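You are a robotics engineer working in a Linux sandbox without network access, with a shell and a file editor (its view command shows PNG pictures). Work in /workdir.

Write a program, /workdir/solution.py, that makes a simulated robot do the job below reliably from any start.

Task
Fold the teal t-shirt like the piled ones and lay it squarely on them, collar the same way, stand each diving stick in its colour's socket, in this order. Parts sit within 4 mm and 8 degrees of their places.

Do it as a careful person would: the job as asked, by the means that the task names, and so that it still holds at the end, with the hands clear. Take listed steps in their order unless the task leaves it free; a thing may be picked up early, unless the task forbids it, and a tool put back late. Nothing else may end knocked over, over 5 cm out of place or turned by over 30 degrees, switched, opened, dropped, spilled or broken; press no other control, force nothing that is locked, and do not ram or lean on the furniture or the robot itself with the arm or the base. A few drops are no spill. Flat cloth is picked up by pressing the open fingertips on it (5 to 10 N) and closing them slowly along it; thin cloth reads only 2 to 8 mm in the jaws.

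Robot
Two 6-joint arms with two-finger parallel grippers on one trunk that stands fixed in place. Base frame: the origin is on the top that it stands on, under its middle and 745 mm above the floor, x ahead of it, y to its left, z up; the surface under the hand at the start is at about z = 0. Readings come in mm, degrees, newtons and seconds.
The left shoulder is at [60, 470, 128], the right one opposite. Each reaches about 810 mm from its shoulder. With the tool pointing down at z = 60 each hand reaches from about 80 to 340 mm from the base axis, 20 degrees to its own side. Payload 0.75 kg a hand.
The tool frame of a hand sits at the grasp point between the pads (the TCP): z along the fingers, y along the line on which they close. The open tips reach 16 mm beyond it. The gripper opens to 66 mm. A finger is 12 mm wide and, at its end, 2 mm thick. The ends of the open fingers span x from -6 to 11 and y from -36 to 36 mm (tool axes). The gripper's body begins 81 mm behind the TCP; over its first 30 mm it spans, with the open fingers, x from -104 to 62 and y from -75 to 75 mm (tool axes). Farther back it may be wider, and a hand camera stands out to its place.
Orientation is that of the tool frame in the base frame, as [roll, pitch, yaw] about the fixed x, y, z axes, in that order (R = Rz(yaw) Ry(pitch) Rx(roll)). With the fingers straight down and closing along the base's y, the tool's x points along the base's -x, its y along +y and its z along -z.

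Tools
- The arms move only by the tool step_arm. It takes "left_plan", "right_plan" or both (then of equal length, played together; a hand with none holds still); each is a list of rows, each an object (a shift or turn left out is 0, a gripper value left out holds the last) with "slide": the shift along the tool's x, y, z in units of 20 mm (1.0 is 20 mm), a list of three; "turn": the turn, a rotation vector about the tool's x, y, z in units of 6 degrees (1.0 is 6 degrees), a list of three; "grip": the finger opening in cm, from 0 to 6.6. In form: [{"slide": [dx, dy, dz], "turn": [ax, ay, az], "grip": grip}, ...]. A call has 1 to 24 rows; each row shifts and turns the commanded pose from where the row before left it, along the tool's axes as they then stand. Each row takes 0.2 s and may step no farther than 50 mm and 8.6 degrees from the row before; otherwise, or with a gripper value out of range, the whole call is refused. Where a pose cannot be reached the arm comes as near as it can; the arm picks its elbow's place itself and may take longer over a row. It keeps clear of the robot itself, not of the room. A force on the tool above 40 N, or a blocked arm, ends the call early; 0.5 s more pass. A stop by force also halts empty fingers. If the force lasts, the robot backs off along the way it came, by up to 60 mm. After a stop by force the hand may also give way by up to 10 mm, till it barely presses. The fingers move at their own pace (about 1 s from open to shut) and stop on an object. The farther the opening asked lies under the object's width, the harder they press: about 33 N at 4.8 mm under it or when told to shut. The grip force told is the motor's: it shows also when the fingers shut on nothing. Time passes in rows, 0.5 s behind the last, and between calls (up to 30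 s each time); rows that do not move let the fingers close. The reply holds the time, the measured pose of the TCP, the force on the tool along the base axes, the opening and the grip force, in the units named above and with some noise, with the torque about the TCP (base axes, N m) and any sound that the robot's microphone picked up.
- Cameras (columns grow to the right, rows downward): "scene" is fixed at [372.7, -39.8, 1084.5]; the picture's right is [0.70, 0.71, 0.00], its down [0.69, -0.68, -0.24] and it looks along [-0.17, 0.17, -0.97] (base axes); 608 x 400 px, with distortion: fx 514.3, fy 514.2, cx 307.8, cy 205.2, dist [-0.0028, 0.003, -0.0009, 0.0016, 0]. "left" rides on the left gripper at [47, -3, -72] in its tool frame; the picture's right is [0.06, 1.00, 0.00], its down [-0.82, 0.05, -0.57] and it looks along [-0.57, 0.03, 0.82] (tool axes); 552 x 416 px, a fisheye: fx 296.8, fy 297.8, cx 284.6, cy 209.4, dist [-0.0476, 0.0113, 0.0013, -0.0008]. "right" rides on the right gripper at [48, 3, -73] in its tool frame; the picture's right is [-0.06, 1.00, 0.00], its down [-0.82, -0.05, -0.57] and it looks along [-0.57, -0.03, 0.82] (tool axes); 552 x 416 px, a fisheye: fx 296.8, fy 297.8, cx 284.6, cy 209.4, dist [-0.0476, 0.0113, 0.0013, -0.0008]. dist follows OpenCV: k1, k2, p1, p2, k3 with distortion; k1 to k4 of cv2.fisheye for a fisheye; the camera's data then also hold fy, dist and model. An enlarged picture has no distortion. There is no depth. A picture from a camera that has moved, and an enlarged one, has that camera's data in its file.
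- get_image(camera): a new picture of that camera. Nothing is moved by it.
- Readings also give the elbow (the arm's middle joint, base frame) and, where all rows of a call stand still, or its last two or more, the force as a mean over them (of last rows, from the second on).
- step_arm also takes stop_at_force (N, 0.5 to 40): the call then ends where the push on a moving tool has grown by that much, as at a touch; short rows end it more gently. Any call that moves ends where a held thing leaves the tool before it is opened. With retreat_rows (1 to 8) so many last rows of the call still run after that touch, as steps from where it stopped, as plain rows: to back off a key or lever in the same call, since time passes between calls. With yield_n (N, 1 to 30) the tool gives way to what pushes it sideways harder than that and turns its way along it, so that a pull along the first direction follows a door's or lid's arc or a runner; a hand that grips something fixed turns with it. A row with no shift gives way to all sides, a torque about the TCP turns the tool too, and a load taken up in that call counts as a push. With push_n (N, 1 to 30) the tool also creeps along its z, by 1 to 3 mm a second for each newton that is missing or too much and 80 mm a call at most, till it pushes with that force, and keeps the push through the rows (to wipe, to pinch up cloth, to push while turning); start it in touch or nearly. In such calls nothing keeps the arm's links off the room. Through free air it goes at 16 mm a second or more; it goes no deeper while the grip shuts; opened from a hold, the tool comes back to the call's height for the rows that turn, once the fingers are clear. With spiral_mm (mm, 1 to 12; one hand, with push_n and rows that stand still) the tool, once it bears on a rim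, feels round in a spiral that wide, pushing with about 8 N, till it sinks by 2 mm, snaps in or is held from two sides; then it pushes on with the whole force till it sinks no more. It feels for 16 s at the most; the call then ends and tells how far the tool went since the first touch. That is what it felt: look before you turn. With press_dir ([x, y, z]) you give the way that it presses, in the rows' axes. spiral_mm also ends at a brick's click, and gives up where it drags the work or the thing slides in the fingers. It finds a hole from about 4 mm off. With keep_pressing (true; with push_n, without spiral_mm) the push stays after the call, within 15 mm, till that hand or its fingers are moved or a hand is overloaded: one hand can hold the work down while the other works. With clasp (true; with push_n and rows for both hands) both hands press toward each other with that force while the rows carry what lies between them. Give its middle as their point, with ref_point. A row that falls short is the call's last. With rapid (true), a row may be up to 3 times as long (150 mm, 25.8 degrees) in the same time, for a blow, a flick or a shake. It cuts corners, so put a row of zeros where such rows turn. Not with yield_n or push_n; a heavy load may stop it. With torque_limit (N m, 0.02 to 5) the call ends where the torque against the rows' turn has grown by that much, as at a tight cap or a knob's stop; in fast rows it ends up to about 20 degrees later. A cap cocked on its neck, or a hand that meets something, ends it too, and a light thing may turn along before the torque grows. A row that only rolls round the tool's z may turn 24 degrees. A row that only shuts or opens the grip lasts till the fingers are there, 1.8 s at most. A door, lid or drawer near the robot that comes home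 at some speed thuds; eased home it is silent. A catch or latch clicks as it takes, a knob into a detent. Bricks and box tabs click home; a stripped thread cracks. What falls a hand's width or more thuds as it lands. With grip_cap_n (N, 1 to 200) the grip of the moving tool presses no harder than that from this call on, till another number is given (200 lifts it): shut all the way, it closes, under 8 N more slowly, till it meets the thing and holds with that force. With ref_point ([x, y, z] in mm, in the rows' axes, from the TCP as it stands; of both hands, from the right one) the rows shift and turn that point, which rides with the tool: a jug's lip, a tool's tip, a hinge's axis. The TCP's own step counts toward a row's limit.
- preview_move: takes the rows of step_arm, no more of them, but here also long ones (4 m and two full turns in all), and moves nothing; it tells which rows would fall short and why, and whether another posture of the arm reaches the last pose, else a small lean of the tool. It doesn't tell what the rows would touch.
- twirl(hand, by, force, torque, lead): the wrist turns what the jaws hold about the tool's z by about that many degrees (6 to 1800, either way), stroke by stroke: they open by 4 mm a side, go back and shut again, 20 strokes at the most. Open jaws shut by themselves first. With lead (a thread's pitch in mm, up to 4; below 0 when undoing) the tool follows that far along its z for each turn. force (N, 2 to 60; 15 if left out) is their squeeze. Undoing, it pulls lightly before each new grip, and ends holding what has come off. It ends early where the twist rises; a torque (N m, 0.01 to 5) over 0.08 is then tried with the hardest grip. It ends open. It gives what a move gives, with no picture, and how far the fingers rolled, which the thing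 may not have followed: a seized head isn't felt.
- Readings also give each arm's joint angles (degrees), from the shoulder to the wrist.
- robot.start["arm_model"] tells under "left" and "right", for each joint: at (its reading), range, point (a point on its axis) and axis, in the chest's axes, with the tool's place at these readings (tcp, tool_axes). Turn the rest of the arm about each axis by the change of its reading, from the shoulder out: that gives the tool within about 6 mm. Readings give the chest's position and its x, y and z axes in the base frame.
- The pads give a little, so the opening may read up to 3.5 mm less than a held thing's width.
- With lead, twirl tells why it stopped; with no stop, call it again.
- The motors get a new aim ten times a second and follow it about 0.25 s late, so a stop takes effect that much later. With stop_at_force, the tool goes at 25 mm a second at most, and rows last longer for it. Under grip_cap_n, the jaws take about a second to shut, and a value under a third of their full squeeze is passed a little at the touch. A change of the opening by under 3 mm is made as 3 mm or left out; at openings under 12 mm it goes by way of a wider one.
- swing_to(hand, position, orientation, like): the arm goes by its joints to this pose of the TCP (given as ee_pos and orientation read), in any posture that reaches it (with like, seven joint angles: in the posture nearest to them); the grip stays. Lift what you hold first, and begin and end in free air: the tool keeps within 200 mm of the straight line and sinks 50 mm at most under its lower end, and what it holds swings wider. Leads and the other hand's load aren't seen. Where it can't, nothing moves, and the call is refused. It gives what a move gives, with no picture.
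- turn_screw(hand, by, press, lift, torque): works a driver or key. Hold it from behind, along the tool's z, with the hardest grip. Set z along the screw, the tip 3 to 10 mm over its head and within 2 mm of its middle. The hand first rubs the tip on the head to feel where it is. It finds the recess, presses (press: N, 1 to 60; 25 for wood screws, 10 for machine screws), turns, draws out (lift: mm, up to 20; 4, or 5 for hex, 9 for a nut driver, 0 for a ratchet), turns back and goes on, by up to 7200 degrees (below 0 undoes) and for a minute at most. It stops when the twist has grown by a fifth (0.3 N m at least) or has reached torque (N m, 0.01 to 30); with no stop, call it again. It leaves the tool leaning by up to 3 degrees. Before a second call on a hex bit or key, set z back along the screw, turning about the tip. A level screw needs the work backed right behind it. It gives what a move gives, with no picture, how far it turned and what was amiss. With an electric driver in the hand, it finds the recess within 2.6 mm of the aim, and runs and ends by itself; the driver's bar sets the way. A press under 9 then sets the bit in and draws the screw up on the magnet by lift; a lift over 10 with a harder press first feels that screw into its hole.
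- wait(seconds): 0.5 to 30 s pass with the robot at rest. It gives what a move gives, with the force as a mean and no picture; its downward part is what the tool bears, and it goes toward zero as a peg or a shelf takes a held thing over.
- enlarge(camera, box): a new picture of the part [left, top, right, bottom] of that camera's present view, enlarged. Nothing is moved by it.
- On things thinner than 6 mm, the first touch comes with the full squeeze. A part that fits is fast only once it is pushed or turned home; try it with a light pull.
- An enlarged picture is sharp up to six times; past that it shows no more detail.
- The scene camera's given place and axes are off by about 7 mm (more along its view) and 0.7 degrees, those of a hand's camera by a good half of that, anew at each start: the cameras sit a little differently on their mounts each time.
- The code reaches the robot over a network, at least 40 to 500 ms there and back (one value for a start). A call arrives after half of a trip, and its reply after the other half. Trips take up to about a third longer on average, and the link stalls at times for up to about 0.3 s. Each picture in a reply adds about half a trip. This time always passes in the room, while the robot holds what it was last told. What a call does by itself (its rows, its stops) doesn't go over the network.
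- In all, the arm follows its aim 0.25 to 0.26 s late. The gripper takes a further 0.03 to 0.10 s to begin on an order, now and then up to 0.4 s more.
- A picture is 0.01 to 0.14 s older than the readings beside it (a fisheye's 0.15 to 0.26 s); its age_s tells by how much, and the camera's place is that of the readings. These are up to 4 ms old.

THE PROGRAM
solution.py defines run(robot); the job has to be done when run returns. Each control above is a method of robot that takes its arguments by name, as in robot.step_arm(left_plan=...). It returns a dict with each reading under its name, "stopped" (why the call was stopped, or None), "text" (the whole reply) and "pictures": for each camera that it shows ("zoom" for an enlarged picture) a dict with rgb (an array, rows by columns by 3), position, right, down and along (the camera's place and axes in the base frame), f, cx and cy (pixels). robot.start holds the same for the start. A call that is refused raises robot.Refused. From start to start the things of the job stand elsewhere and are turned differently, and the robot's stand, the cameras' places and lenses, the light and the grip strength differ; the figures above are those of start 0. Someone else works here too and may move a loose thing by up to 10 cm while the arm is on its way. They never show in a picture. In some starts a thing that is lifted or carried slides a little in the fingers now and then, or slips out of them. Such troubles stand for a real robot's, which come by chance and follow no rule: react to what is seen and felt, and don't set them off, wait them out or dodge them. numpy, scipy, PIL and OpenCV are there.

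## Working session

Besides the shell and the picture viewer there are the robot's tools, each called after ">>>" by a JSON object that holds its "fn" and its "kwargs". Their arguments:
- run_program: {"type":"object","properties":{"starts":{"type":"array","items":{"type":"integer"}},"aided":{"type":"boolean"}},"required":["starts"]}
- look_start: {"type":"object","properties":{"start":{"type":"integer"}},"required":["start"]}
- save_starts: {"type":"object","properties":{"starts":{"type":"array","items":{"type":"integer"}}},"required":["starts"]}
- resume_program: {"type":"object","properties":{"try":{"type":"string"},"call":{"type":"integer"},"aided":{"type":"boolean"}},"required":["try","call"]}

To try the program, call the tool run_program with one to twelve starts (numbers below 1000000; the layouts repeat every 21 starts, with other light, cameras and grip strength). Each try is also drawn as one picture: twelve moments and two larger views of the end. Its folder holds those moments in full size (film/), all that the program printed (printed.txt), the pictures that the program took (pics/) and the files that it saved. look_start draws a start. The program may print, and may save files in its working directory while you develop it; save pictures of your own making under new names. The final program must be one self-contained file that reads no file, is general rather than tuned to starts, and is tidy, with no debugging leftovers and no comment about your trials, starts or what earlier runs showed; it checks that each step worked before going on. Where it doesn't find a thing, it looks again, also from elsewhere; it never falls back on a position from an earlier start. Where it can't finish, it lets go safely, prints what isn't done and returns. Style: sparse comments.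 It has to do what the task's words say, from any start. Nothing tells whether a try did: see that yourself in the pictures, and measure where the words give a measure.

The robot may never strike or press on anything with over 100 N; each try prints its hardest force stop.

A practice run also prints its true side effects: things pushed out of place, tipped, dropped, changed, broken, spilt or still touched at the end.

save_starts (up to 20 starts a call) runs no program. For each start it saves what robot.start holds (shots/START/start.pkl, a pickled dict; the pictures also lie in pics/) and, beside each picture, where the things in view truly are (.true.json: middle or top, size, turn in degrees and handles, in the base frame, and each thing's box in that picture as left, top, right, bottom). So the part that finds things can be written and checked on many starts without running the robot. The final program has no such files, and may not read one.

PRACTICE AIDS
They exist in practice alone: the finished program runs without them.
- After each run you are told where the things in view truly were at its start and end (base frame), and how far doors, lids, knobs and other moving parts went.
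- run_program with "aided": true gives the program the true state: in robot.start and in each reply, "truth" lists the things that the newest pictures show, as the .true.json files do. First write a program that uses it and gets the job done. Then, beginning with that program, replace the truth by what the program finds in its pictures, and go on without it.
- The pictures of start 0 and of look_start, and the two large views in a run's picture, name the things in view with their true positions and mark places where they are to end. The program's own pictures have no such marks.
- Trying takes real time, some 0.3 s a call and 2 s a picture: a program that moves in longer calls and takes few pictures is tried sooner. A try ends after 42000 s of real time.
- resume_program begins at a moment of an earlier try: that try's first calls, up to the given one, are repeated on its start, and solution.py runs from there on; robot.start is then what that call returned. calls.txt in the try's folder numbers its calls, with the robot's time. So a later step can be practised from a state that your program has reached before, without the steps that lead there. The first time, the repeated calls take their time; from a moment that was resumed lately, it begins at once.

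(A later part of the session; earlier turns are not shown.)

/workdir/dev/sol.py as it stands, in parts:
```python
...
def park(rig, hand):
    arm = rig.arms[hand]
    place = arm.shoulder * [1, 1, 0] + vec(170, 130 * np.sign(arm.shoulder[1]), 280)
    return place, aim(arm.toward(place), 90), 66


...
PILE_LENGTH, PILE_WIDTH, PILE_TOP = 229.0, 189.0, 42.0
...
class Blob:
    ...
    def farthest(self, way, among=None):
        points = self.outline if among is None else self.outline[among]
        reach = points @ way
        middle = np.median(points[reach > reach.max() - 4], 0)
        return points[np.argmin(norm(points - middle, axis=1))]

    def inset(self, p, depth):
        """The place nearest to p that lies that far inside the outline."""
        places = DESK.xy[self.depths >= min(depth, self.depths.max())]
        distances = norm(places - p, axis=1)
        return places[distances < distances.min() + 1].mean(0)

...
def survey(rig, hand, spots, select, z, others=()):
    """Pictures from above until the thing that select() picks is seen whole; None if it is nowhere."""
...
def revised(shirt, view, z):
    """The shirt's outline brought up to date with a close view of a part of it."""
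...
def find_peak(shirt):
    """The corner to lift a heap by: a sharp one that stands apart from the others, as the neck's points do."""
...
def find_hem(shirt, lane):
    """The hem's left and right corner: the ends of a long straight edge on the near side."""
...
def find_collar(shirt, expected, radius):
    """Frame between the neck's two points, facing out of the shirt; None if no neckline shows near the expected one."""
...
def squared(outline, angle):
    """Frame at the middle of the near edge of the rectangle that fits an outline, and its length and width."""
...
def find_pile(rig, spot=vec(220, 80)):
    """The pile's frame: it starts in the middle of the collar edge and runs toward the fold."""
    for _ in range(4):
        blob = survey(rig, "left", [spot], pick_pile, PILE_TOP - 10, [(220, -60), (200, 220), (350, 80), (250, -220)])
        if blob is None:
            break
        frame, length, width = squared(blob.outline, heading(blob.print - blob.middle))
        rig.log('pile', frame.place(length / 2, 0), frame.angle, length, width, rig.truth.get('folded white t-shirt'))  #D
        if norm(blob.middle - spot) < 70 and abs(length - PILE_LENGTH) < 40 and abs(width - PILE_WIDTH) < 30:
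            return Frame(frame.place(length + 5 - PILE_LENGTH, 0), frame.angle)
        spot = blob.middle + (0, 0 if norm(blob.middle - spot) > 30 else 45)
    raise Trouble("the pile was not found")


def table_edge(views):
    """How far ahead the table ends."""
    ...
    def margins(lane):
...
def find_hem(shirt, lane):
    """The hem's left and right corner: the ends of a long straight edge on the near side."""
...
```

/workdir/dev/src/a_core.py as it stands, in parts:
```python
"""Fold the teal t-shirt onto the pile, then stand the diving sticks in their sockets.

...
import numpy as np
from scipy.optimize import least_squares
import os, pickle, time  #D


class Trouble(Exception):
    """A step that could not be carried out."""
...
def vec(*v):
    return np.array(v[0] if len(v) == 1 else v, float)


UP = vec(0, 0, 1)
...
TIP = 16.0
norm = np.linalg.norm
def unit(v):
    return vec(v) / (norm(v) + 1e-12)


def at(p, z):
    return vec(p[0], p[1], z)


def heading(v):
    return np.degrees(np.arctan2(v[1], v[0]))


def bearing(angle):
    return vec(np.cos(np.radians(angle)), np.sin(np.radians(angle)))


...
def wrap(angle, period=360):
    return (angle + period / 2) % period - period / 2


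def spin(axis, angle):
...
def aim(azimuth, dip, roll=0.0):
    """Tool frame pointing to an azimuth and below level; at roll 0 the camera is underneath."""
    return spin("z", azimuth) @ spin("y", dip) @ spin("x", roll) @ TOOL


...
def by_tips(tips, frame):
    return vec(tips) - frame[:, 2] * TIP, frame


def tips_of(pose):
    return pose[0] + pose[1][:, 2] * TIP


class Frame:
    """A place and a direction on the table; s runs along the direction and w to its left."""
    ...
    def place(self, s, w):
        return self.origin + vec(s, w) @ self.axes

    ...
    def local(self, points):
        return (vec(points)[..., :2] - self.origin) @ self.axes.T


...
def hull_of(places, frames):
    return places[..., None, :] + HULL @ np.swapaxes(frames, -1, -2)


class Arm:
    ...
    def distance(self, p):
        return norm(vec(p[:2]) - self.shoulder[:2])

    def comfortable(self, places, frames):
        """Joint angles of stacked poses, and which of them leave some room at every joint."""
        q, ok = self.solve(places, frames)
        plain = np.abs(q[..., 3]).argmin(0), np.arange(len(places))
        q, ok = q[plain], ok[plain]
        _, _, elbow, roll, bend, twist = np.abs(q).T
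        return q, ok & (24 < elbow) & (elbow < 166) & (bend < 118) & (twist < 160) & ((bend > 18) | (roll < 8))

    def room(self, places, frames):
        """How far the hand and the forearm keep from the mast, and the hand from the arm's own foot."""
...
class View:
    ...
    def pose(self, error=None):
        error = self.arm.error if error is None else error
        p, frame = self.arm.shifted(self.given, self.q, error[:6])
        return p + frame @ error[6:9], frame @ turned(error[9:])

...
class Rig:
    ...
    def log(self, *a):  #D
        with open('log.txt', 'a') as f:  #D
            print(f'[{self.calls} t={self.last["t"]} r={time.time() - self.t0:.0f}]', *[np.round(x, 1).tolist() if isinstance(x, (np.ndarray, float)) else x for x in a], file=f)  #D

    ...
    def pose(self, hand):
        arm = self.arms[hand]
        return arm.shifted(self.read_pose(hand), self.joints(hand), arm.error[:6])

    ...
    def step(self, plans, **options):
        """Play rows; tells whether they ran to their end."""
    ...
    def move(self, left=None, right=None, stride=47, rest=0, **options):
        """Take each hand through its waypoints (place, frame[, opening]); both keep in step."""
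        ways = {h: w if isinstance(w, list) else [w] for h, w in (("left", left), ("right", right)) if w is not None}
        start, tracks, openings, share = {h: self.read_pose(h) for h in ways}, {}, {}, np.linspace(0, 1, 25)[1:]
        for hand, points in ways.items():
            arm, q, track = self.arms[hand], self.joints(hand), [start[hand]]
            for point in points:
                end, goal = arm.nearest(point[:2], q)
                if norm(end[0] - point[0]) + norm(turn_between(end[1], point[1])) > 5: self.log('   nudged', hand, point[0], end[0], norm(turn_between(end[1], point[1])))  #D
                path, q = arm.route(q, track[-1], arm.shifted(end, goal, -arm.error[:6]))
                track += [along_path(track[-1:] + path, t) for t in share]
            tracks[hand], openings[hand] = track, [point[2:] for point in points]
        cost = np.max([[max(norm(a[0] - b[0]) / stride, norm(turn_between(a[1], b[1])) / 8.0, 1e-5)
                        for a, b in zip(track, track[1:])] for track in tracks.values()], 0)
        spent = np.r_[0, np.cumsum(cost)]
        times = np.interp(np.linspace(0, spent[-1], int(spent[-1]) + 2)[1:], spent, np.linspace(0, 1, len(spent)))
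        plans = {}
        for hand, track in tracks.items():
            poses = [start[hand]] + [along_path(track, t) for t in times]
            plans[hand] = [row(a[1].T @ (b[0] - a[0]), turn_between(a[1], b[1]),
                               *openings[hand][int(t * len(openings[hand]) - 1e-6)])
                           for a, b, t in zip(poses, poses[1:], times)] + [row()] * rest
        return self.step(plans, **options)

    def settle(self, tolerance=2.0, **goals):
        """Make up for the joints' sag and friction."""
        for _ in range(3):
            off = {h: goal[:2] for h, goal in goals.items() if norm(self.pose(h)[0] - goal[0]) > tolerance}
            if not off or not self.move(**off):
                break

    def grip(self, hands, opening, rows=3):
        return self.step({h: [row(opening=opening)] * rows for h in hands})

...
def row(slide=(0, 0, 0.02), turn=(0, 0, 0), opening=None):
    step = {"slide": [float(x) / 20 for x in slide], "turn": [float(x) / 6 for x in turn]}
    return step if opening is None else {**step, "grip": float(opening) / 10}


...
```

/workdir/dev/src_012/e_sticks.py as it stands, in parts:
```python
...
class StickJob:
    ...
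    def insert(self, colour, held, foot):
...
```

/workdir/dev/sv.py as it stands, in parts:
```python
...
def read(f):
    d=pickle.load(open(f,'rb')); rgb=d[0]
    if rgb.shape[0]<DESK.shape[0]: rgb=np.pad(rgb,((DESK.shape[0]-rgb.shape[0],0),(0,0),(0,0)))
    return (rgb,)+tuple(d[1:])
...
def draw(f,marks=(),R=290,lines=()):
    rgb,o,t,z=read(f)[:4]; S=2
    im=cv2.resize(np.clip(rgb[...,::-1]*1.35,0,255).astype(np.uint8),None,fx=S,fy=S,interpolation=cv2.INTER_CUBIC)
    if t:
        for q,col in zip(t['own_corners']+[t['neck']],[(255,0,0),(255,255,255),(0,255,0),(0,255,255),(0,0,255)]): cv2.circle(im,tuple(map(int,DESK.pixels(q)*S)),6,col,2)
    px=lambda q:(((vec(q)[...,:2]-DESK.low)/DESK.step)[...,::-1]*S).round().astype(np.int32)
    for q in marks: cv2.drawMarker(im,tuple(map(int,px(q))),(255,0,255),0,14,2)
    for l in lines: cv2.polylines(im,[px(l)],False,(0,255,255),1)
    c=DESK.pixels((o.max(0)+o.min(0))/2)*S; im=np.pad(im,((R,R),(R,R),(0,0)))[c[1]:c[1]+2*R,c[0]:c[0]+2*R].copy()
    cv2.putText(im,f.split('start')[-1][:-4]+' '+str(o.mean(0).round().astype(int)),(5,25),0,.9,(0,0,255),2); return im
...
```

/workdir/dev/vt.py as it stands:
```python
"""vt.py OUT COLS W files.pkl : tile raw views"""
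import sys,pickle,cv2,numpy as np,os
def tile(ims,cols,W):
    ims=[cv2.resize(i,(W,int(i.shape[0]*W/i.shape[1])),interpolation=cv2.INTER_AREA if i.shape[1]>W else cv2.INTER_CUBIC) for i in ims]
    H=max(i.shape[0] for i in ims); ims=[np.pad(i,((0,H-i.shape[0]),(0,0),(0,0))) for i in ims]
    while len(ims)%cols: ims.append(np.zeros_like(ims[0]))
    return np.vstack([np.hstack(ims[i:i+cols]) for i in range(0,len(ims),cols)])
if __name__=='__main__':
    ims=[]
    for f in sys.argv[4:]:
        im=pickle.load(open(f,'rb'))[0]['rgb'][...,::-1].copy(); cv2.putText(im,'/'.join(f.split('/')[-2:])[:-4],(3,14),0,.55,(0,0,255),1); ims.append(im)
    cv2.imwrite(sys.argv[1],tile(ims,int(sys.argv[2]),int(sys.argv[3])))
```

View /workdir/dev/t2.png

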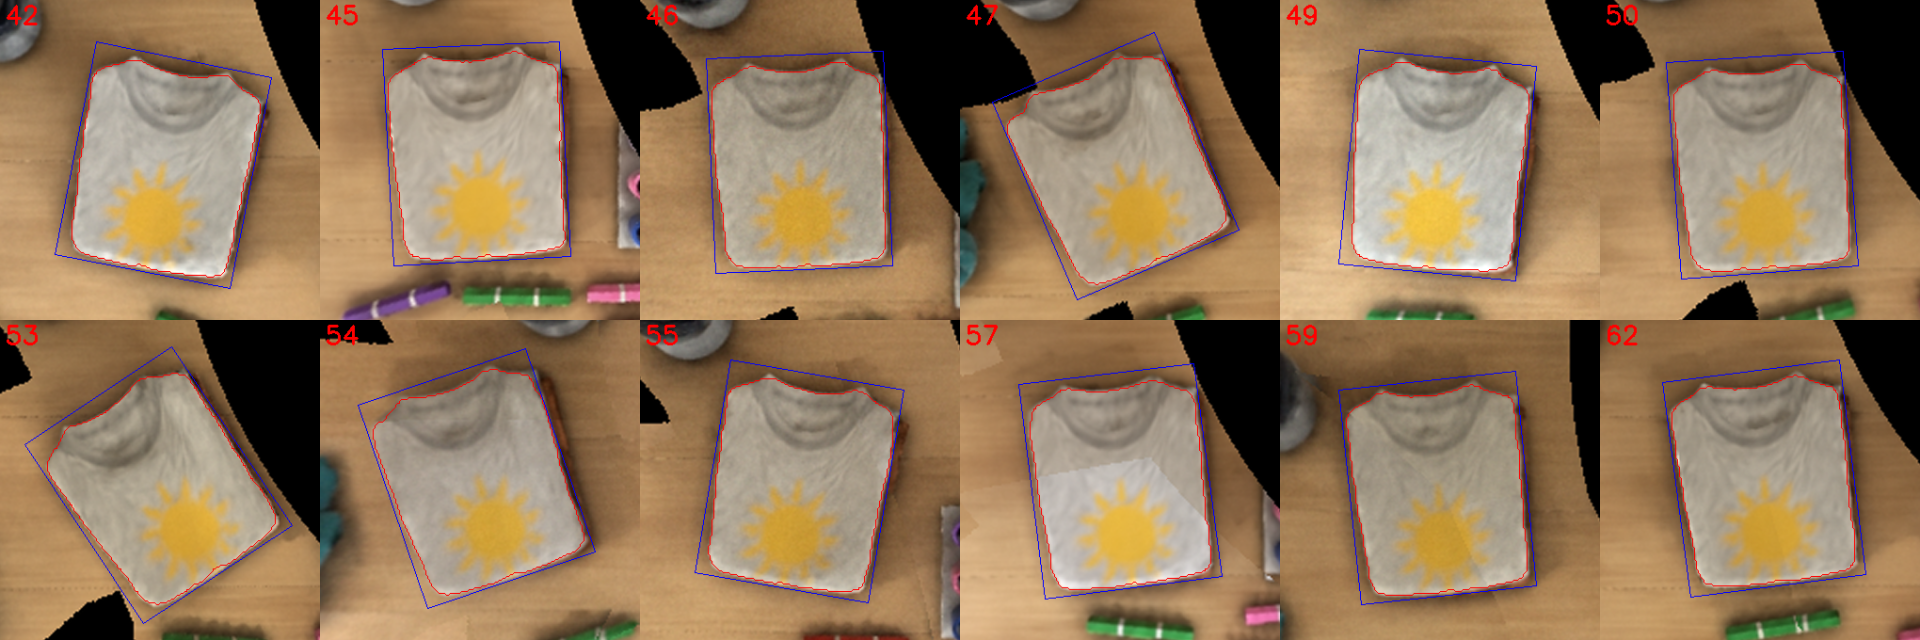

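```bash
cd /workdir/dev; git_mv() { mv "$1" "$2"; }; mv src/e_sticks.py src/f_sticks.py
cat > src/d_cloth.py <<'EOF'


# ---------------------------------------------------------------- handling cloth

DIPS = (-10, 5, 20, 30, 38, 44, 50, 56, 62, 70, 80, 90, 100, 110, 125, 140, 155, 170)
LEANS = vec(list(itertools.product(range(-60, 61, 15), DIPS, range(-80, 81, 20))))
LEAN_FRAMES = vec([aim(twist, dip) @ spin("x", side) for twist, dip, side in LEANS])
V = dict(shift=1.0, opening=32.0, reclose=True, drape='plain', order='hem')  #D


class Upset(Trouble):
    """The cloth has slipped, or is not where it was seen."""


def off_pile(pile, points):
    s, w = np.moveaxis(pile.local(points), -1, 0)
    return np.maximum(np.abs(s - PILE_LENGTH / 2) - PILE_LENGTH / 2, np.abs(w) - PILE_WIDTH / 2)


class Hands:
    """Pinches cloth, carries it and lets it go. Places are those of the fingertips.

    A grip is a point of the cloth's edge and the direction along which the fingers are to close.
    """

    def __init__(self, rig, pile, refuge):
        self.rig, self.pile, self.refuge = rig, pile, refuge

    def attitudes(self, hand, path, azimuths, partner=None):
        """Cost and tool frames of the smoothest clear way along a path that begins with a pinch."""
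        arm, steps, total, before = self.rig.arms[hand], [], None, None
        for i, tips in enumerate(path):
            frames = spin("z", azimuths[i]) @ LEAN_FRAMES
            places = tips - frames[..., 2] * TIP
            q, ok = arm.comfortable(places, frames)
            hull = hull_of(places, frames)
            gaps = [arm.room(places, frames) - 8, (hull[..., 2] - PILE_TOP * (off_pile(self.pile, hull) < 12)).min(1)]
            if partner is not None:
                gaps.append((((tips + partner[i]) / 2 - hull) @ unit(partner[i] - tips)).min(1) + 10)
            cost = ((((LEANS - (0, 90, 0)) / (25, 45, 40 if i else 1)) ** 2).sum(1) + 200 * ~ok
                    + (np.maximum(22 - vec(gaps), 0) ** 2).sum(0) / 30)
            keep = np.argsort(cost)[:400]
            state = np.c_[q[keep, 3:] / 35, frames[keep].reshape(-1, 9) * 2]
            sums = total[:, None] + cdist(before, state, "sqeuclidean") if i else np.zeros((1, len(keep)))
            steps.append((frames[keep], sums.argmin(0)))
            total, before = sums.min(0) + cost[keep], state
        chosen, k = [], total.argmin()
        for frames, links in reversed(steps):
            chosen.insert(0, frames[k])
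            k = links[k]
        return total.min(), chosen

    def transport(self, shirt, grips, legs, opening, base=0.0, pointed=False, stride=35):
        """Pinch, follow each leg's waypoints (a place for each hand), and let go."""
        depth = 14 if pointed else opening / 2 - 2
        path, ends = [vec([at(shirt.inset(edge, depth), base + 6) for edge, _ in grips.values()])], [1]
        for leg in legs:
            for point in vec(leg).reshape(len(leg), -1, 3):
                path += list(np.linspace(path[-1], point, int(norm(point - path[-1], axis=1).max() / 70) + 2)[1:])
            ends.append(len(path))
        path = vec(path)
        line = heading((path[:, 0] - path[:, -1]).T)
        poses = {}
        for k, (hand, (_, closing)) in enumerate(grips.items()):
            partner = path[:, 1 - k] if len(grips) > 1 else None
            cost, frames = min((self.attitudes(hand, path[:, k], closing + flip + line - line[0], partner)
                                for flip in (90, -90)), key=lambda option: option[0])
            poses[hand] = [by_tips(p, frame) for p, frame in zip(path[:, k], frames)]
            self.rig.log('  plan', hand, 'cost', cost, 'n', len(path), 'dips', [round(np.degrees(np.arcsin(-f[2, 2]))) for f in frames])  #D
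        self.pinch(shirt, grips, {h: poses[h][0][1] for h in grips}, opening, depth, base, pointed)
        for i, j in zip(ends, ends[1:]):
            self.carry({h: [(p + UP * 5 * (i == 1), f) for p, f in poses[h][i:j]] for h in grips},
                       stride=stride, rest=3 * (j < len(path)))
        self.rig.log('   goal', *[path[-1, k] for k in range(len(grips))])  #D
        self.rig.settle(6, 1, **{h: poses[h][-1] for h in grips})
        self.release(list(grips), opening * 0.75)

    def pinch(self, shirt, grips, frames, opening, depth, base=0.0, pointed=False):
        rig, seen = self.rig, {}

        def lowered(hand, cloth):
            frame = frames[hand]
            return by_tips(at(cloth.inset(grips[hand][0], depth), base + 2 + 9 * abs(frame[2, 0])), frame)

        for hand in sorted(grips, reverse=True):
            p, frame = lowered(hand, shirt)
            rig.move(**{hand: (p - frame[:, 2] * 40 + UP * 45, frame, opening)}, rest=1)
            seen[hand] = revised(shirt, rig.look(hand), base + 4)
            rig.log('  hover', hand, 'edge off', seen[hand].depth(grips[hand][0]), 'shift', (lowered(hand, seen[hand])[0] - p)[:2])  #D
            if abs(seen[hand].depth(grips[hand][0])) > 26:
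                self.withdraw(list(seen))
                raise Upset("the shirt has been moved")
        empty = list(grips)
        for attempt in range(3):
            poses = {hand: lowered(hand, seen[hand]) for hand in empty}
            rig.move(**{h: [(p + UP * 25, frame, opening), (p, frame)] for h, (p, frame) in poses.items()})
            for hand, (p, _) in poses.items():
                rig.log('   want', hand, tips_of(poses[hand]), 'at', rig.tips(hand))  #D
                inward = bearing(grips[hand][1]) * (0 if pointed or attempt else opening / 2)
                inward = inward * V['shift']  #D
                self.close_on(hand, p, opening, inward)
            empty = [hand for hand in empty if not self.holds(hand)]
            if not empty:
                return
            depth, opening = depth + 7, min(opening + 14, 60)
            rig.grip(empty, opening, 1)
            rig.move(**{hand: (rig.pose(hand)[0] + UP * 30, frames[hand]) for hand in empty})
        self.release(list(grips), opening)
        raise Upset("the fingers did not take the cloth")

    def close_on(self, hand, aim_at, opening, inward):
        """Press on the cloth and close along it; the shift inward leaves the inner finger where it is."""
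        rig = self.rig
        here, frame = rig.pose(hand)
        off = at(aim_at - here, 0)
        rows = [row(frame.T @ off * min(1, 15 / (norm(off) + 1e-9)))] + [row()] * 4
        rows += [row(frame.T @ at(inward / 4, 0) + ((-1) ** i, 0, 0), opening=opening * i / 4) for i in (3, 2, 1, 0)]
        done = rig.step({hand: rows}, push_n=6, press_dir=(frame.T @ -UP).tolist())
        rig.state('shut', [hand])  #D
        if not V['reclose'] and done and rig.width(hand) < 12: return  #D
        if not done or rig.last[hand + "_grasp_force"] < 15:
            rig.step({hand: [row((0, 0, -1), opening=0), row((0, 0, -1))]})
            rig.state('shut again', [hand])  #D

    def holds(self, hand):
        return 0.9 < self.rig.width(hand) < 30

    def carry(self, poses, **options):
        done = self.rig.move(**poses, **options)
        self.rig.state('carried', poses)  #D
        if not done or not all(self.holds(hand) for hand in poses):
            self.put_down(list(poses))
            raise Upset("the shirt slipped out of the fingers")

    def put_down(self, hands):
        """Lower what still hangs from a hand onto the free part of the table."""
        rig, holding = self.rig, [hand for hand in hands if self.holds(hand)][-1:]
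        self.release([hand for hand in hands if hand not in holding], 40)
        for hand in holding:
            height, toward = rig.tips(hand)[2], rig.arms[hand].toward(self.refuge)
            if height > 110 or off_pile(self.pile, rig.tips(hand)) < 0:
                rig.move(**{h: park(rig, h) for h in hands if h != hand})
                rig.move(**{hand: [by_tips(at(self.refuge, z), aim(toward, dip)) for z, dip in ((height + 60, 25), (60, 50))]})
            self.release([hand], 40)

    def release(self, hands, opening):
        if hands:
            self.rig.grip(hands, opening, 1)
            self.withdraw(hands)

    def withdraw(self, hands):
        away = {}
        for hand in hands:
            p, frame = self.rig.pose(hand)
            back = p - frame[:, 2] * 25 + UP * 25
            away[hand] = [(back, frame), (at(back - frame[:, 2] * 30, max(back[2] + 40, 160)), frame, 66)]
        self.rig.move(**away)
EOF
cat > src/e_shirt.py <<'EOF'


# ---------------------------------------------------------------- folding the shirt

LENGTH, HALF_WIDTH, DIAGONAL = 410.0, 150.0, 405.0
FOLD, HEM_FOLD, FOLDED_LENGTH = 88.0, 80.0, 222.0


def roomiest(margins, xs, ys, angles):
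    """The frame whose smallest margins are widest."""
    frames = (Frame((x, y), angle) for x, y, angle in itertools.product(xs, ys, angles))
    best = min(frames, key=lambda frame: np.exp(-np.hstack(margins(frame)) / 15).sum())  #D
    roomiest.margins = np.hstack(margins(best)).round().astype(int).tolist()  #D
    return best  #D
    return min(frames, key=lambda frame: np.exp(-np.hstack(margins(frame)) / 15).sum())  #F


def pair(frame, s, z, half_span, middle=0.0):
    return [at(frame.place(s, middle + side * half_span), z) for side in (1, -1)]


class ShirtJob:
    """Spreads the shirt on its front, folds its sides and its lower half, and turns it over onto the pile."""

    def __init__(self, rig, marks):
        self.rig, self.left, self.right = rig, rig.arms["left"], rig.arms["right"]
        rig.move(right=park(rig, "right"))
        self.pile = find_pile(rig)
        self.sticks = vec([p[:2] + (0, d) for p in marks.values() for d in (-60, 0, 60)])
        self.shirt = self.look([(330, -430), (330, -200)])
        self.edge = table_edge(self.shirt.views)
        self.lane = roomiest(self.lane_margins, range(90, 240, 10), range(-440, -100, 10), range(0, 31, 3))
        rig.log('lane', self.lane.origin, self.lane.angle, 'edge', self.edge, roomiest.margins)  #D
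        self.bed = roomiest(self.bed_margins, range(360, 480, 10), range(-180, -40, 10), range(70, 91, 5))
        rig.log('bed', self.bed.origin, self.bed.angle, roomiest.margins)  #D
        self.slant = roomiest(self.slant_margins, range(200, 440, 15), range(-560, -300, 15), range(40, 81, 5))
        rig.log('slant', self.slant.origin, self.slant.angle, roomiest.margins)  #D
        self.hands = Hands(rig, self.pile, self.lane.place(270, 70))

    def spare_reach(self, points):
        """How much farther the left hand could pinch; beside the pile it has to stay steep to clear it."""
        ways = vec(points).reshape(-1, 2) - self.left.shoulder[:2]
        distances = norm(ways, axis=1)
        camera = self.left.shoulder[:2] + ways * (1 - 112 / distances)[:, None]
        return np.where(off_pile(self.pile, camera) < 20, 712, 750) - distances

    def lane_margins(self, lane):
        """The lane is where the shirt is folded: it starts in the middle of the hem and runs toward the collar."""
        corners = self.pile.places([(s, w) for s in (0, PILE_LENGTH) for w in (-PILE_WIDTH / 2, PILE_WIDTH / 2)])
        return (self.spare_reach(lane.places([(20, 66), (210, 68), (350, 66), (410, 132)])) + 5,
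                norm(lane.places([(0, -150), (0, -100), (0, -50)]) - self.right.shoulder[:2], axis=1).min() - 140,
                self.edge + (10, 25) - lane.places([(410, -50), (320, -230)])[:, 0],
                lane.local(corners)[:, 1].min() - HALF_WIDTH + 15,
                lane.local(self.sticks)[:, 1].min() - HALF_WIDTH,
                off_pile(self.pile, lane.places([(230, 195), (320, 230)])).min() / 2 + 45,
                660 - self.right.distance(lane.place(300, 220)),
                lane.place(20, 132)[0] - 85)

    def bed_margins(self, bed):
        """The bed is where the heap is drawn out into a long bundle: it starts at the bundle's head."""
        head, tail = bed.places([(0, 0), (-410, 0)])
        return (self.spare_reach(head) + 10, off_pile(self.pile, head) - 20, norm(self.sticks - head, axis=1).min() - 25,
                self.edge - 130 - tail[0], self.edge - 50 - head[0], 45 - abs(head[0] - 380) / 5, 30 - head[1] / 10,
                bed.angle / 2)

    def slant_margins(self, slant):
        """The slant is where the shirt is laid by its diagonal: from a corner of the hem to a point of the neck."""
        neck, hem, hanging, sleeve = slant.places([(DIAGONAL, 0), (124, 251), (0, 265), (420, 170)])
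        return (self.spare_reach([neck, hem]) - (-5, 15), off_pile(self.pile, [neck, hem]) - (25, 45),
                norm(hanging) - 160, norm(hem) - 120, self.right.distance(hanging) - 130, self.edge - 15 - neck[0],
                norm(self.sticks - neck, axis=1).min() - 30, off_pile(self.pile, sleeve) / 4 + 40,
                55 - abs(slant.angle - 26 - self.lane.angle) / 2)

    def look(self, spots=None):
        rig, aside = self.rig, (vec(250, 330, 280), aim(-40, 90), 66)
        if norm(rig.pose("left")[0] - aside[0]) > 40:
            rig.move(left=aside)
        spots = self.lane.places([(60, 20), (300, 110), (280, -130)]) if spots is None else spots
        self.shirt = survey(rig, "right", spots, pick_shirt, 5, [(300, 0), (300, -620), (250, 200), (450, -300)])
        if self.shirt is None:
            raise Trouble("the teal t-shirt was not found")
        t = rig.truth.get('teal t-shirt')  #D
        if t: rig.log('   TRUE', vec(t['own_corners']).astype(int).tolist(), t['neck'], {k: v for k, v in t.items() if k not in ('own_corners', 'neck', 'name', 'corners', 'centre', 'box')})  #D
        return self.shirt

    def draw_out(self):
        """Hang the heap from its peak and lay it down lengthwise."""
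        hands, bed, peak = self.hands, self.bed, find_peak(self.shirt)
        out, tail = heading(peak - self.shirt.middle), bed.place(-410, 0)
        options = [hands.attitudes("right", [at(peak, 6)], [out + flip]) for flip in (0, 180)]
        frame = options[int(options[0][0] > options[1][0] + 8)][1][0]
        base = PILE_TOP * (off_pile(self.pile, peak) < -10)
        self.rig.log('DRAW OUT', peak, out, [o[0] for o in options], find_peak.merits[:2])  #D
        hands.pinch(self.shirt, {"right": (peak, out + 90)}, {"right": frame}, 55, 19, base, pointed=True)
        toward = self.right.toward(tail)
        hands.carry({"right": [(at(peak, 200), frame), (at(tail, 500), aim(toward, 10))]}, rest=2)
        hands.carry({"right": [(at(tail, 430), aim(toward, 20)), (at(bed.place(-80, 0), 90), aim(bed.angle - 55, 55)),
                               (at(bed.origin, 30), aim(bed.angle - 45, 65))]}, stride=40)
        hands.release(["right"], 45)
        self.look(bed.places([(-100, 0), (-310, 0)]))

    def lay_by_diagonal(self):
        """Hang the bundle between its ends and lay it down sideways, which brings out the hem."""
        shirt = self.shirt
        head = shirt.farthest(bearing(self.bed.angle))
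        tail = shirt.farthest(unit(max(shirt.outline, key=lambda p: norm(p - head)) - head))
        ends = vec([at(shirt.inset(p, 14), 0) for p in (head, tail)])
        span, across = min(norm(ends[0] - ends[1]) - 6, DIAGONAL + 10), heading(head - tail) + 90
        self.rig.log('DIAGONAL', head, tail, span)  #D
        spanned = lambda v, z: [at(self.slant.place(u, v), z) for u in (span, 0)]
        self.hands.transport(shirt, {"left": (head, across), "right": (tail, across)},
                             [[ends + UP * 130, spanned(200, 330), spanned(265, 330)],
                              [spanned(265, 280), spanned(0, 25)]], 38, pointed=True, stride=40)
        self.look(self.slant.places([(100, 130), (320, 90)]))

    def lay_by_hem(self, hem):
        """Hang the shirt from the corners of its hem and lay it down in the lane."""
        opening, lane = 32, self.lane
        opening = V['opening']  #D
        along = heading(hem[0] - hem[1]) - 90
        half = np.clip(norm(hem[0] - hem[1]) / 2 - opening / 2 + 2, 143 - opening / 2, 152 - opening / 2)
        start = vec([at(self.shirt.inset(p, opening / 2) + bearing(along) * 25, 90) for p in hem])
        self.rig.log('HEM', hem[0], hem[1], norm(hem[0] - hem[1]), 'half', half)  #D
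        lifting = [start] + [pair(lane, s, z, half) for s, z in ((200, 300), (320, 430), (430, 445))]
        laying = [pair(lane, s, z, half) for s, z in ((430, 385), (60, 35), (20, 22))]
        legs = [lifting, laying]
        if V['drape'] == 'long': legs = [lifting + [pair(lane, 500, 430, half)], [pair(lane, s, z, half) for s, z in ((500, 290), (420, 230), (80, 50), (20, 22))]]  #D
        if V['drape'] == 'sway': legs = [lifting, [pair(lane, s, z, half, m) for s, z, m in ((430, 385, 0), (330, 270, 0), (250, 150, 60), (160, 80, -25), (80, 40, 10), (20, 22, 0))]]  #D
        self.hands.transport(self.shirt, {"left": (hem[0], along), "right": (hem[1], along)}, legs, opening, stride=40)
        self.look()

    def fetch(self, corner):
        """Draw a corner into the left hand's reach."""
        way = unit(self.left.shoulder[:2] - corner)
        to = self.shirt.inset(corner, 14) + way * (25 - self.spare_reach(corner)[0])
        self.rig.log('FETCH', corner, to)  #D
        self.hands.transport(self.shirt, {"right": (corner, heading(way) + 90)}, [[at(to, 28), at(to, 20)]], 36, pointed=True)
        self.look()

    def body_frame(self, hem, skew):
        """The frame of a shirt that lies flat in the lane, with the neck's points at s = LENGTH; else None."""
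        middle, square = (hem[0] + hem[1]) / 2, heading(hem[0] - hem[1]) - 90
        collar = find_collar(self.shirt, Frame(middle + bearing(square) * LENGTH, square), 110)
        self.rig.log('collar', collar and (collar.origin, collar.angle, norm(collar.origin - middle), heading(collar.origin - middle)), find_collar.best, 'square', square, 'area', self.shirt.area)  #D
        if collar is None or self.shirt.area < 105000 or norm(collar.origin - middle) < LENGTH - 45:
            return None
        axis = heading(collar.origin - middle)
        angle = axis + wrap(collar.angle - axis) / 2
        body = Frame(collar.origin - bearing(angle) * LENGTH, angle)
        reach = self.spare_reach(body.places([(20, 66), (210, 68), (350, 66)])).min()
        self.rig.log('  body', body.origin, body.angle, 'reach', reach)  #D
        return body if max(abs(wrap(a - axis)) for a in (square, collar.angle)) < skew and reach > -12 else None

    def spread(self):
        """Returns the frame of the shirt once it lies flat on its front."""
        drapes = 0
        for _ in range(9):
            hem = find_hem(self.shirt, self.lane)
            hem = self.aided_hem(hem)  #D
            if hem is None:
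                self.draw_out()
                self.lay_by_diagonal()
                drapes = 0
                continue
            body = self.body_frame(hem, 10 + 4 * drapes)
            if body is None and drapes >= 2: body = self.aided_body(hem)  #D
            if body is not None:
                return body
            if self.spare_reach(self.shirt.inset(hem[0], 14))[0] < -5:
                self.fetch(hem[0])
            else:
                self.lay_by_hem(hem)
                drapes += 1
        raise Trouble("the t-shirt could not be spread out")

    def aided_hem(self, hem):  #D
        t = self.rig.truth.get('teal t-shirt')  #D
        self.rounds = getattr(self, 'rounds', 0) + 1  #D
        if self.rounds > 1 and time.time() - self.rig.t0 > 5200 and self.shirt.area < 100000: raise Trouble('dev time')  #D
        if not t or self.shirt.area < 55000: return hem  #D
        true = vec(t['own_corners'])[[1, 0], :2]  #D
        self.rig.log('hem', hem and [p.round().tolist() for p in hem], 'true', true.tolist(), 'depths', [float(self.shirt.depth(p).round()) for p in true])  #D
        if hem is not None and max(norm(hem[i] - true[i]) for i in (0, 1)) < 60: return hem  #D
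        if max(self.shirt.depth(p) for p in true) > 40 or norm(true[0] - true[1]) < 170 or abs(wrap(heading(true[0] - true[1]) - 90 - self.lane.angle)) > 80: return None  #D
        self.rig.log('AIDED HEM')  #D
        return [self.shirt.farthest(unit(p - self.shirt.middle), norm(self.shirt.outline - p, axis=1) < 48) for p in true]  #D

    def aided_body(self, hem):  #D
        self.rig.log('AIDED BODY')  #D
        neck = vec(self.rig.truth['teal t-shirt']['neck'][:2])  #D
        angle = heading(neck - (hem[0] + hem[1]) / 2)  #D
        return Frame(neck - bearing(angle) * (LENGTH - 10), angle)  #D

    def fold_in(self, body, side, edge, line):
        """Turn the cloth at a point of the edge over the line w = line."""
        opening = 32
        opening = V['opening']  #D
        s, w = body.local(self.shirt.inset(edge, opening / 2 - 2))
        free = max(side * (w - line) - opening / 2, 8)
        self.rig.log('FOLD', side, 'at', s, w, 'line', line, 'free', free)  #D
        arc = [at(body.place(s, line + side * free * share), z)
               for share, z in ((0.7, 14 + free / 2), (0, 14 + free * 0.75), (-0.7, 18 + free * 0.45), (-1, 24))]
        base = PILE_TOP * (off_pile(self.pile, body.place(s, w)) < 0)
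        self.hands.transport(self.shirt, {"right": (edge, body.angle - side * 90)}, [arc], opening, base, stride=28)

    def fold_sides(self, body):
        zones = ("hem", "sleeve", "rest")
        if V['order'] == 'sleeve': zones = ("sleeve", "hem", "rest")  #D
        s, w = body.local(self.shirt.outline).T
        middle = (w[s < 70].max() + w[s < 70].min()) / 2
        for zone in zones:
            s, w = body.local(self.shirt.outline).T
            folds = []
            for side in (1, -1):
                if zone == "hem":
                    folds.append((side, self.shirt.farthest(vec(-1, side) @ body.axes), middle + side * HEM_FOLD))
                else:
                    among = (s > LENGTH - 170) & (s < LENGTH - 60) if zone == "sleeve" else None
                    folds.append((side, self.shirt.farthest(side * body.axes[1], among), side * FOLD))
            folds = [(side, edge, line) for side, edge, line in folds if side * (body.local(edge)[1] - line) > 26]
            for fold in folds:
                self.fold_in(body, *fold)
            if folds:
                self.look(body.places([(80, 0), (310, 0)]))
                body = self.follow(body)
        return body

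    def follow(self, body):
        """The body's frame, moved along with the collar."""
        collar = find_collar(self.shirt, Frame(body.place(LENGTH, 0), body.angle), 30)
        self.rig.log('  follow', collar and body.local(collar.origin), collar and collar.angle - body.angle, find_collar.best)  #D
        s, w = body.local(self.shirt.outline).T  #D
        self.rig.log('  sides', [(int(w[abs(s - x) < 8].max()), int(w[abs(s - x) < 8].min())) for x in range(20, 400, 45) if (abs(s - x) < 8).any()], 's', s.min(), s.max())  #D
        return body if collar is None else Frame(body.origin + collar.origin - body.place(LENGTH, 0), body.angle)

    def near_corners(self, body, depth):
        """Grips at the two corners of the near end, the s of the pinch there and half the span between them."""
        edges = [self.shirt.farthest(vec(-1, side) @ body.axes) for side in (1, -1)]
        (s0, w0), (s1, w1) = body.local([self.shirt.inset(edge, depth) for edge in edges])
        grips = {hand: (edge, body.angle) for hand, edge in zip(("left", "right"), edges)}
        return grips, (s0 + s1) / 2, (w0 - w1) / 2, (w0 + w1) / 2

    def fold_half(self, body):
        opening = 38
        grips, s, half, middle = self.near_corners(body, opening / 2 - 2)
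        root, line = s + opening / 2, LENGTH - FOLDED_LENGTH
        run = 2 * (line - root) + 8
        self.rig.log('HALF', s, half, middle, 'to', root + run)  #D
        arc = [pair(body, root + run * f, 20 + run * z, half, middle * (1 - f))
               for f, z in ((0.08, 0.15), (0.28, 0.34), (0.5, 0.41), (0.72, 0.34), (0.92, 0.16), (1, 0.04))]
        self.hands.transport(self.shirt, grips, [arc], opening)
        self.look([body.place(300, 0)])
        return self.follow(body)

    def turn_onto_pile(self, body):
        opening, rig = 44, self.rig
        rig.move(right=park(rig, "right"))
        self.pile = self.hands.pile = find_pile(rig, self.pile.place(PILE_LENGTH / 2, 0))
        rig.move(left=(vec(250, 330, 280), aim(-40, 90), 66))
        grips, s, half, middle = self.near_corners(body, opening / 2 - 2)
        self.rig.log('TRANSFER', s, half, middle)  #D
        lifting = [pair(body, s + ahead, z, half, middle) for ahead, z in ((35, 80), (80, 190), (100, 290))]
        lifting += [pair(self.pile, s, z, half, middle) for s, z in ((40, 300), (10, 280))]
        laying = [pair(self.pile, s, PILE_TOP + z, half, middle)
                  for s, z in ((10, 195), (48, 152), (105, 100), (160, 55), (198, 30))]
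        self.hands.transport(self.shirt, grips, [lifting, laying], opening, base=6, stride=30)

    def lies_on_pile(self):
        rig = self.rig
        rig.move(right=park(rig, "right"))
        shirt = survey(rig, "left", [self.pile.place(PILE_LENGTH / 2, 0)], pick_shirt, PILE_TOP + 10)
        if shirt is None:
            return False
        frame, length, width = squared(shirt.outline, self.pile.angle)
        s, w = self.pile.local(shirt.outline).T
        collar = find_collar(shirt, Frame(self.pile.origin, self.pile.angle + 180), 70)
        rig.log('RESULT', self.pile.local(frame.place(length / 2, 0)), frame.angle - self.pile.angle, length, width, 's', s.min(), s.max(), 'w', w.min(), w.max(), 'collar', collar and self.pile.local(collar.origin))  #D
        rig.log('   TRUE', rig.truth.get('teal t-shirt'), rig.truth.get('folded white t-shirt'))  #D
        return True

    def run(self):
        for _ in range(4):
            try:
                body = self.fold_half(self.fold_sides(self.spread()))
                self.turn_onto_pile(body)
                if self.lies_on_pile():
                    return
            except Upset as upset:
                self.rig.log('UPSET', upset)  #D
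                if time.time() - self.rig.t0 > 4500: raise Trouble('dev time')  #D
            self.look()
        raise Trouble("the t-shirt is not folded onto the pile")
EOF
python - <<'EOF'
p='/workdir/dev/src/a_core.py'; s=open(p).read()
s=s.replace("from scipy.optimize import least_squares\n","from scipy.optimize import least_squares\nfrom scipy.spatial.distance import cdist\n")
s=s.replace('''    def settle(self, tolerance=2.0, **goals):
        """Make up for the joints' sag and friction."""
        for _ in range(3):''','''    def settle(self, tolerance, tries, **goals):
        """Make up for the joints' sag and friction."""
        for _ in range(tries):''')
s=s.replace('''        ways = {h: w if isinstance(w, list) else [w] for h, w in (("left", left), ("right", right)) if w is not None}
''','''        ways = {h: w if isinstance(w, list) else [w] for h, w in (("left", left), ("right", right)) if w is not None}
        if not ways:
            return True
''')
open(p,'w').write(s)
EOF
cd /workdir; python dev/vt.py dev/t.png 3 640 runs/011_start27/v056.pkl runs/011_start27/v064.pkl runs/011_start27/v082.pkl runs/011_start27/v099.pkl runs/011_start27/v116.pkl runs/011_start12/v071.pkl; ls runs/011_start27/v*.pkl | sed 's/.*\///' | tr '\n' ' '; grep -v mark runs/011_start27/log.txt | cut -c1-260 | head -40
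```

```text
v003.pkl v005.pkl v007.pkl v009.pkl v011.pkl v013.pkl v015.pkl v017.pkl v021.pkl v023.pkl v025.pkl v027.pkl v029.pkl v031.pkl v033.pkl v036.pkl v046.pkl v053.pkl v056.pkl v059.pkl v064.pkl v069.pkl v077.pkl v082.pkl v087.pkl v094.pkl v099.pkl v104.pkl v111.pkl v116.pkl v120.pkl v128.pkl [33 t=55.6 r=230] calibrated {'left': 51, 'right': 64} [0.8, 0.1, 0.2, -2.4, -2.6, -3.5, 1.2, -1.0, 2.3, -0.3, 0.3, 0.3] [0.3, 0.3, -0.4, -0.2, -1.7, 0.3, 1.4, -0.7, -0.5, 0.5, 0.2, 0.1] res 0.4
[36 t=76.0 r=289] plan pink [-10, -5, 13, 19, 17, 15]
[40 t=83.8 r=308] over l:[405, 297, 24] F[-4, -1, -3] w36.0 g0.0 
[41 t=86.3 r=313] touch l:[407, 297, 22] F[-2, 0, 4] w36.0 g0.1 
[42 t=88.5 r=322] shut l:[408, 297, 22] F[0, 0, 3] w0.0 g22.3 
[46 t=94.3 r=341] plan yellow [10, 17]
[48 t=99.4 r=355] over l:[525, 59, 26] F[4, -1, 4] w36.0 g0.0 
[49 t=101.8 r=363] touch l:[524, 59, 8] F[3, -2, 4] w36.0 g0.1 
[50 t=104.0 r=370] shut l:[523, 58, 8] F[5, -1, 5] w17.6 g28.0 
[51 t=105.7 r=377]    nudged left [522.9, 67.6, 230.0] [522.9, 67.6, 230.0] 8.0
[52 t=111.2 r=400] high l:[299, 261, 254] F[13, -3, 3] w17.6 g28.1 
[55 t=114.8 r=417] hover [0.1, 0.3, -1.1] [-0.0, 0.3, 0.0] {'name': 'yellow diving stick', 'centre': [291.0, 259.0, 108.0], 'size': [16.0, 19.0, 120.0], 'yaw': -140.0, 'tilt': 0, 'foot_top_z': [48.0, 168.0]}
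[56 t=114.8 r=420]    true {'name': 'yellow diving stick', 'centre': [291.0, 259.0, 107.0], 'size': [16.0, 19.0, 120.0], 'yaw': -140.0, 'tilt': 1, 'foot_top_z': [47.0, 168.0]} [300.0, 261.1]
[57 t=133.8 r=509] pushed [293.7, 260.8, 30.0] t: 133.8 left_ee_pos: [302.1, 270.9, 147.0] left_orientation: [177.2, -59.5, -135.7] left_contact_force: [6.8, -5.1, 8.5] left_mean force: [1.93, -0.05, 9.51] left_wrist_torque: [-0.35, 0.01, 0.27] left_width: 15.
[58 t=135.4 r=519] high l:[297, 266, 232] F[0, 0, -7] w15.2 g28.4 
[63 t=141.0 r=544] hover [-0.8, 0.5, -2.5] [-0.1, 0.1, 0.0] {'name': 'yellow diving stick', 'centre': [292.0, 261.0, 110.0], 'size': [16.0, 19.0, 120.0], 'yaw': -112.0, 'tilt': 3, 'foot_top_z': [49.0, 170.0]}
[64 t=141.0 r=547]    true {'name': 'yellow diving stick', 'centre': [292.0, 261.0, 110.0], 'size': [16.0, 19.0, 120.0], 'yaw': -112.0, 'tilt': 3, 'foot_top_z': [49.0, 170.0]} [300.0, 261.1]
[65 t=162.8 r=653] pushed [294.7, 260.5, -1.0] t: 162.8 left_ee_pos: [302.3, 269.2, 116.0] left_orientation: [178.1, -58.7, -138.7] left_contact_force: [17.1, -7.8, 9.2] left_mean force: [1.97, 0.38, 8.66] left_wrist_torque: [-0.03, 0.05, 0.06] left_width: 15.
[69 t=170.1 r=686] plan green [2, 15, 14]
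[71 t=175.2 r=701] over l:[434, 76, 26] F[2, -2, 4] w36.0 g0.0 
[72 t=177.7 r=711] touch l:[433, 76, 13] F[2, -1, 4] w36.0 g0.2 
[73 t=179.9 r=719] shut l:[433, 76, 12] F[-2, 2, 4] w17.2 g28.4 
[76 t=188.3 r=756] high l:[251, 263, 255] F[9, -3, 3] w17.2 g28.0 
[81 t=194.2 r=784] hover [-1.1, 0.5, -1.9] [-0.1, -0.1, -0.3] {'name': 'green diving stick', 'centre': [240.0, 259.0, 107.0], 'size': [16.0, 19.0, 120.0], 'yaw': -100.0, 'tilt': 1, 'foot_top_z': [47.0, 168.0]}
[82 t=194.2 r=786]    true {'name': 'green diving stick', 'centre': [240.0, 259.0, 107.0], 'size': [16.0, 19.0, 120.0], 'yaw': -100.0, 'tilt': 1, 'foot_top_z': [47.0, 168.0]} [249.0, 261.8]
[83 t=215.9 r=898] pushed [251.4, 263.2, 1.3] t: 215.9 left_ee_pos: [258.0, 277.0, 117.4] left_orientation: [170.9, -58.7, -91.4] left_contact_force: [-10.6, 5.0, 11.1] left_mean force: [0.76, 0.88, 9.24] left_wrist_torque: [-0.12, 0.34, -0.33] left_width: 17.
[87 t=223.6 r=928] plan purple [1, 12, 9]
[89 t=228.7 r=941] over l:[480, 95, 27] F[4, -2, 4] w36.0 g0.0 
[90 t=231.1 r=949] touch l:[479, 95, 12] F[3, -2, 4] w36.0 g0.0 
[91 t=233.3 r=957] shut l:[479, 95, 11] F[3, -1, 5] w17.2 g28.0 
[93 t=239.6 r=985] high l:[243, 211, 255] F[2, -10, 3] w17.2 g28.1 
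[98 t=245.3 r=1010] hover [0.9, -0.2, -1.7] [0.3, 0.0, -0.0] {'name': 'purple diving stick', 'centre': [246.0, 209.0, 109.0], 'size': [16.0, 19.0, 120.0], 'yaw': -9.0, 'tilt': 0, 'foot_top_z': [49.0, 169.0]}
[99 t=245.3 r=1012]    true {'name': 'purple diving stick', 'centre': [246.0, 209.0, 109.0], 'size': [16.0, 19.0, 120.0], 'yaw': -9.0, 'tilt': 0, 'foot_top_z': [49.0, 169.0]} [250.0, 211.0]
[100 t=251.4 r=1043] STOP l:[248, 212, 98] F[1, 2, -1] w17.2 g28.1 stopped in row 12 (left hand): it sank and bears again, or is held from two sides; the commanded pose is now the measured one
[100 t=251.4 r=1043] pushed [251.1, 211.9, 1.7] t: 251.4 left_ee_pos: [240.3, 226.9, 107.9] left_orientation: [176.9, -54.9, -1.3] left_contact_force: [1.1, 1.5, -1.3] left_mean force: [-0.31, -1.16, 5.68] left_wrist_torque: [-0.12, 0.1, -0.26] left_width: 17.
[104 t=259.8 r=1081] plan red [18, 17, 14]
[106 t=265.3 r=1092] over l:[478, 237, 27] F[0, 0, 4] w36.0 g0.0 
[107 t=267.8 r=1098] touch l:[478, 237, 15] F[1, 0, 4] w36.0 g0.1 
[108 t=270.1 r=1106] shut l:[478, 237, 14] F[-2, 0, 4] w16.8 g27.8 
[110 t=276.8 r=1129] high l:[354, 264, 255] F[9, -3, 4] w16.4 g28.1 
```

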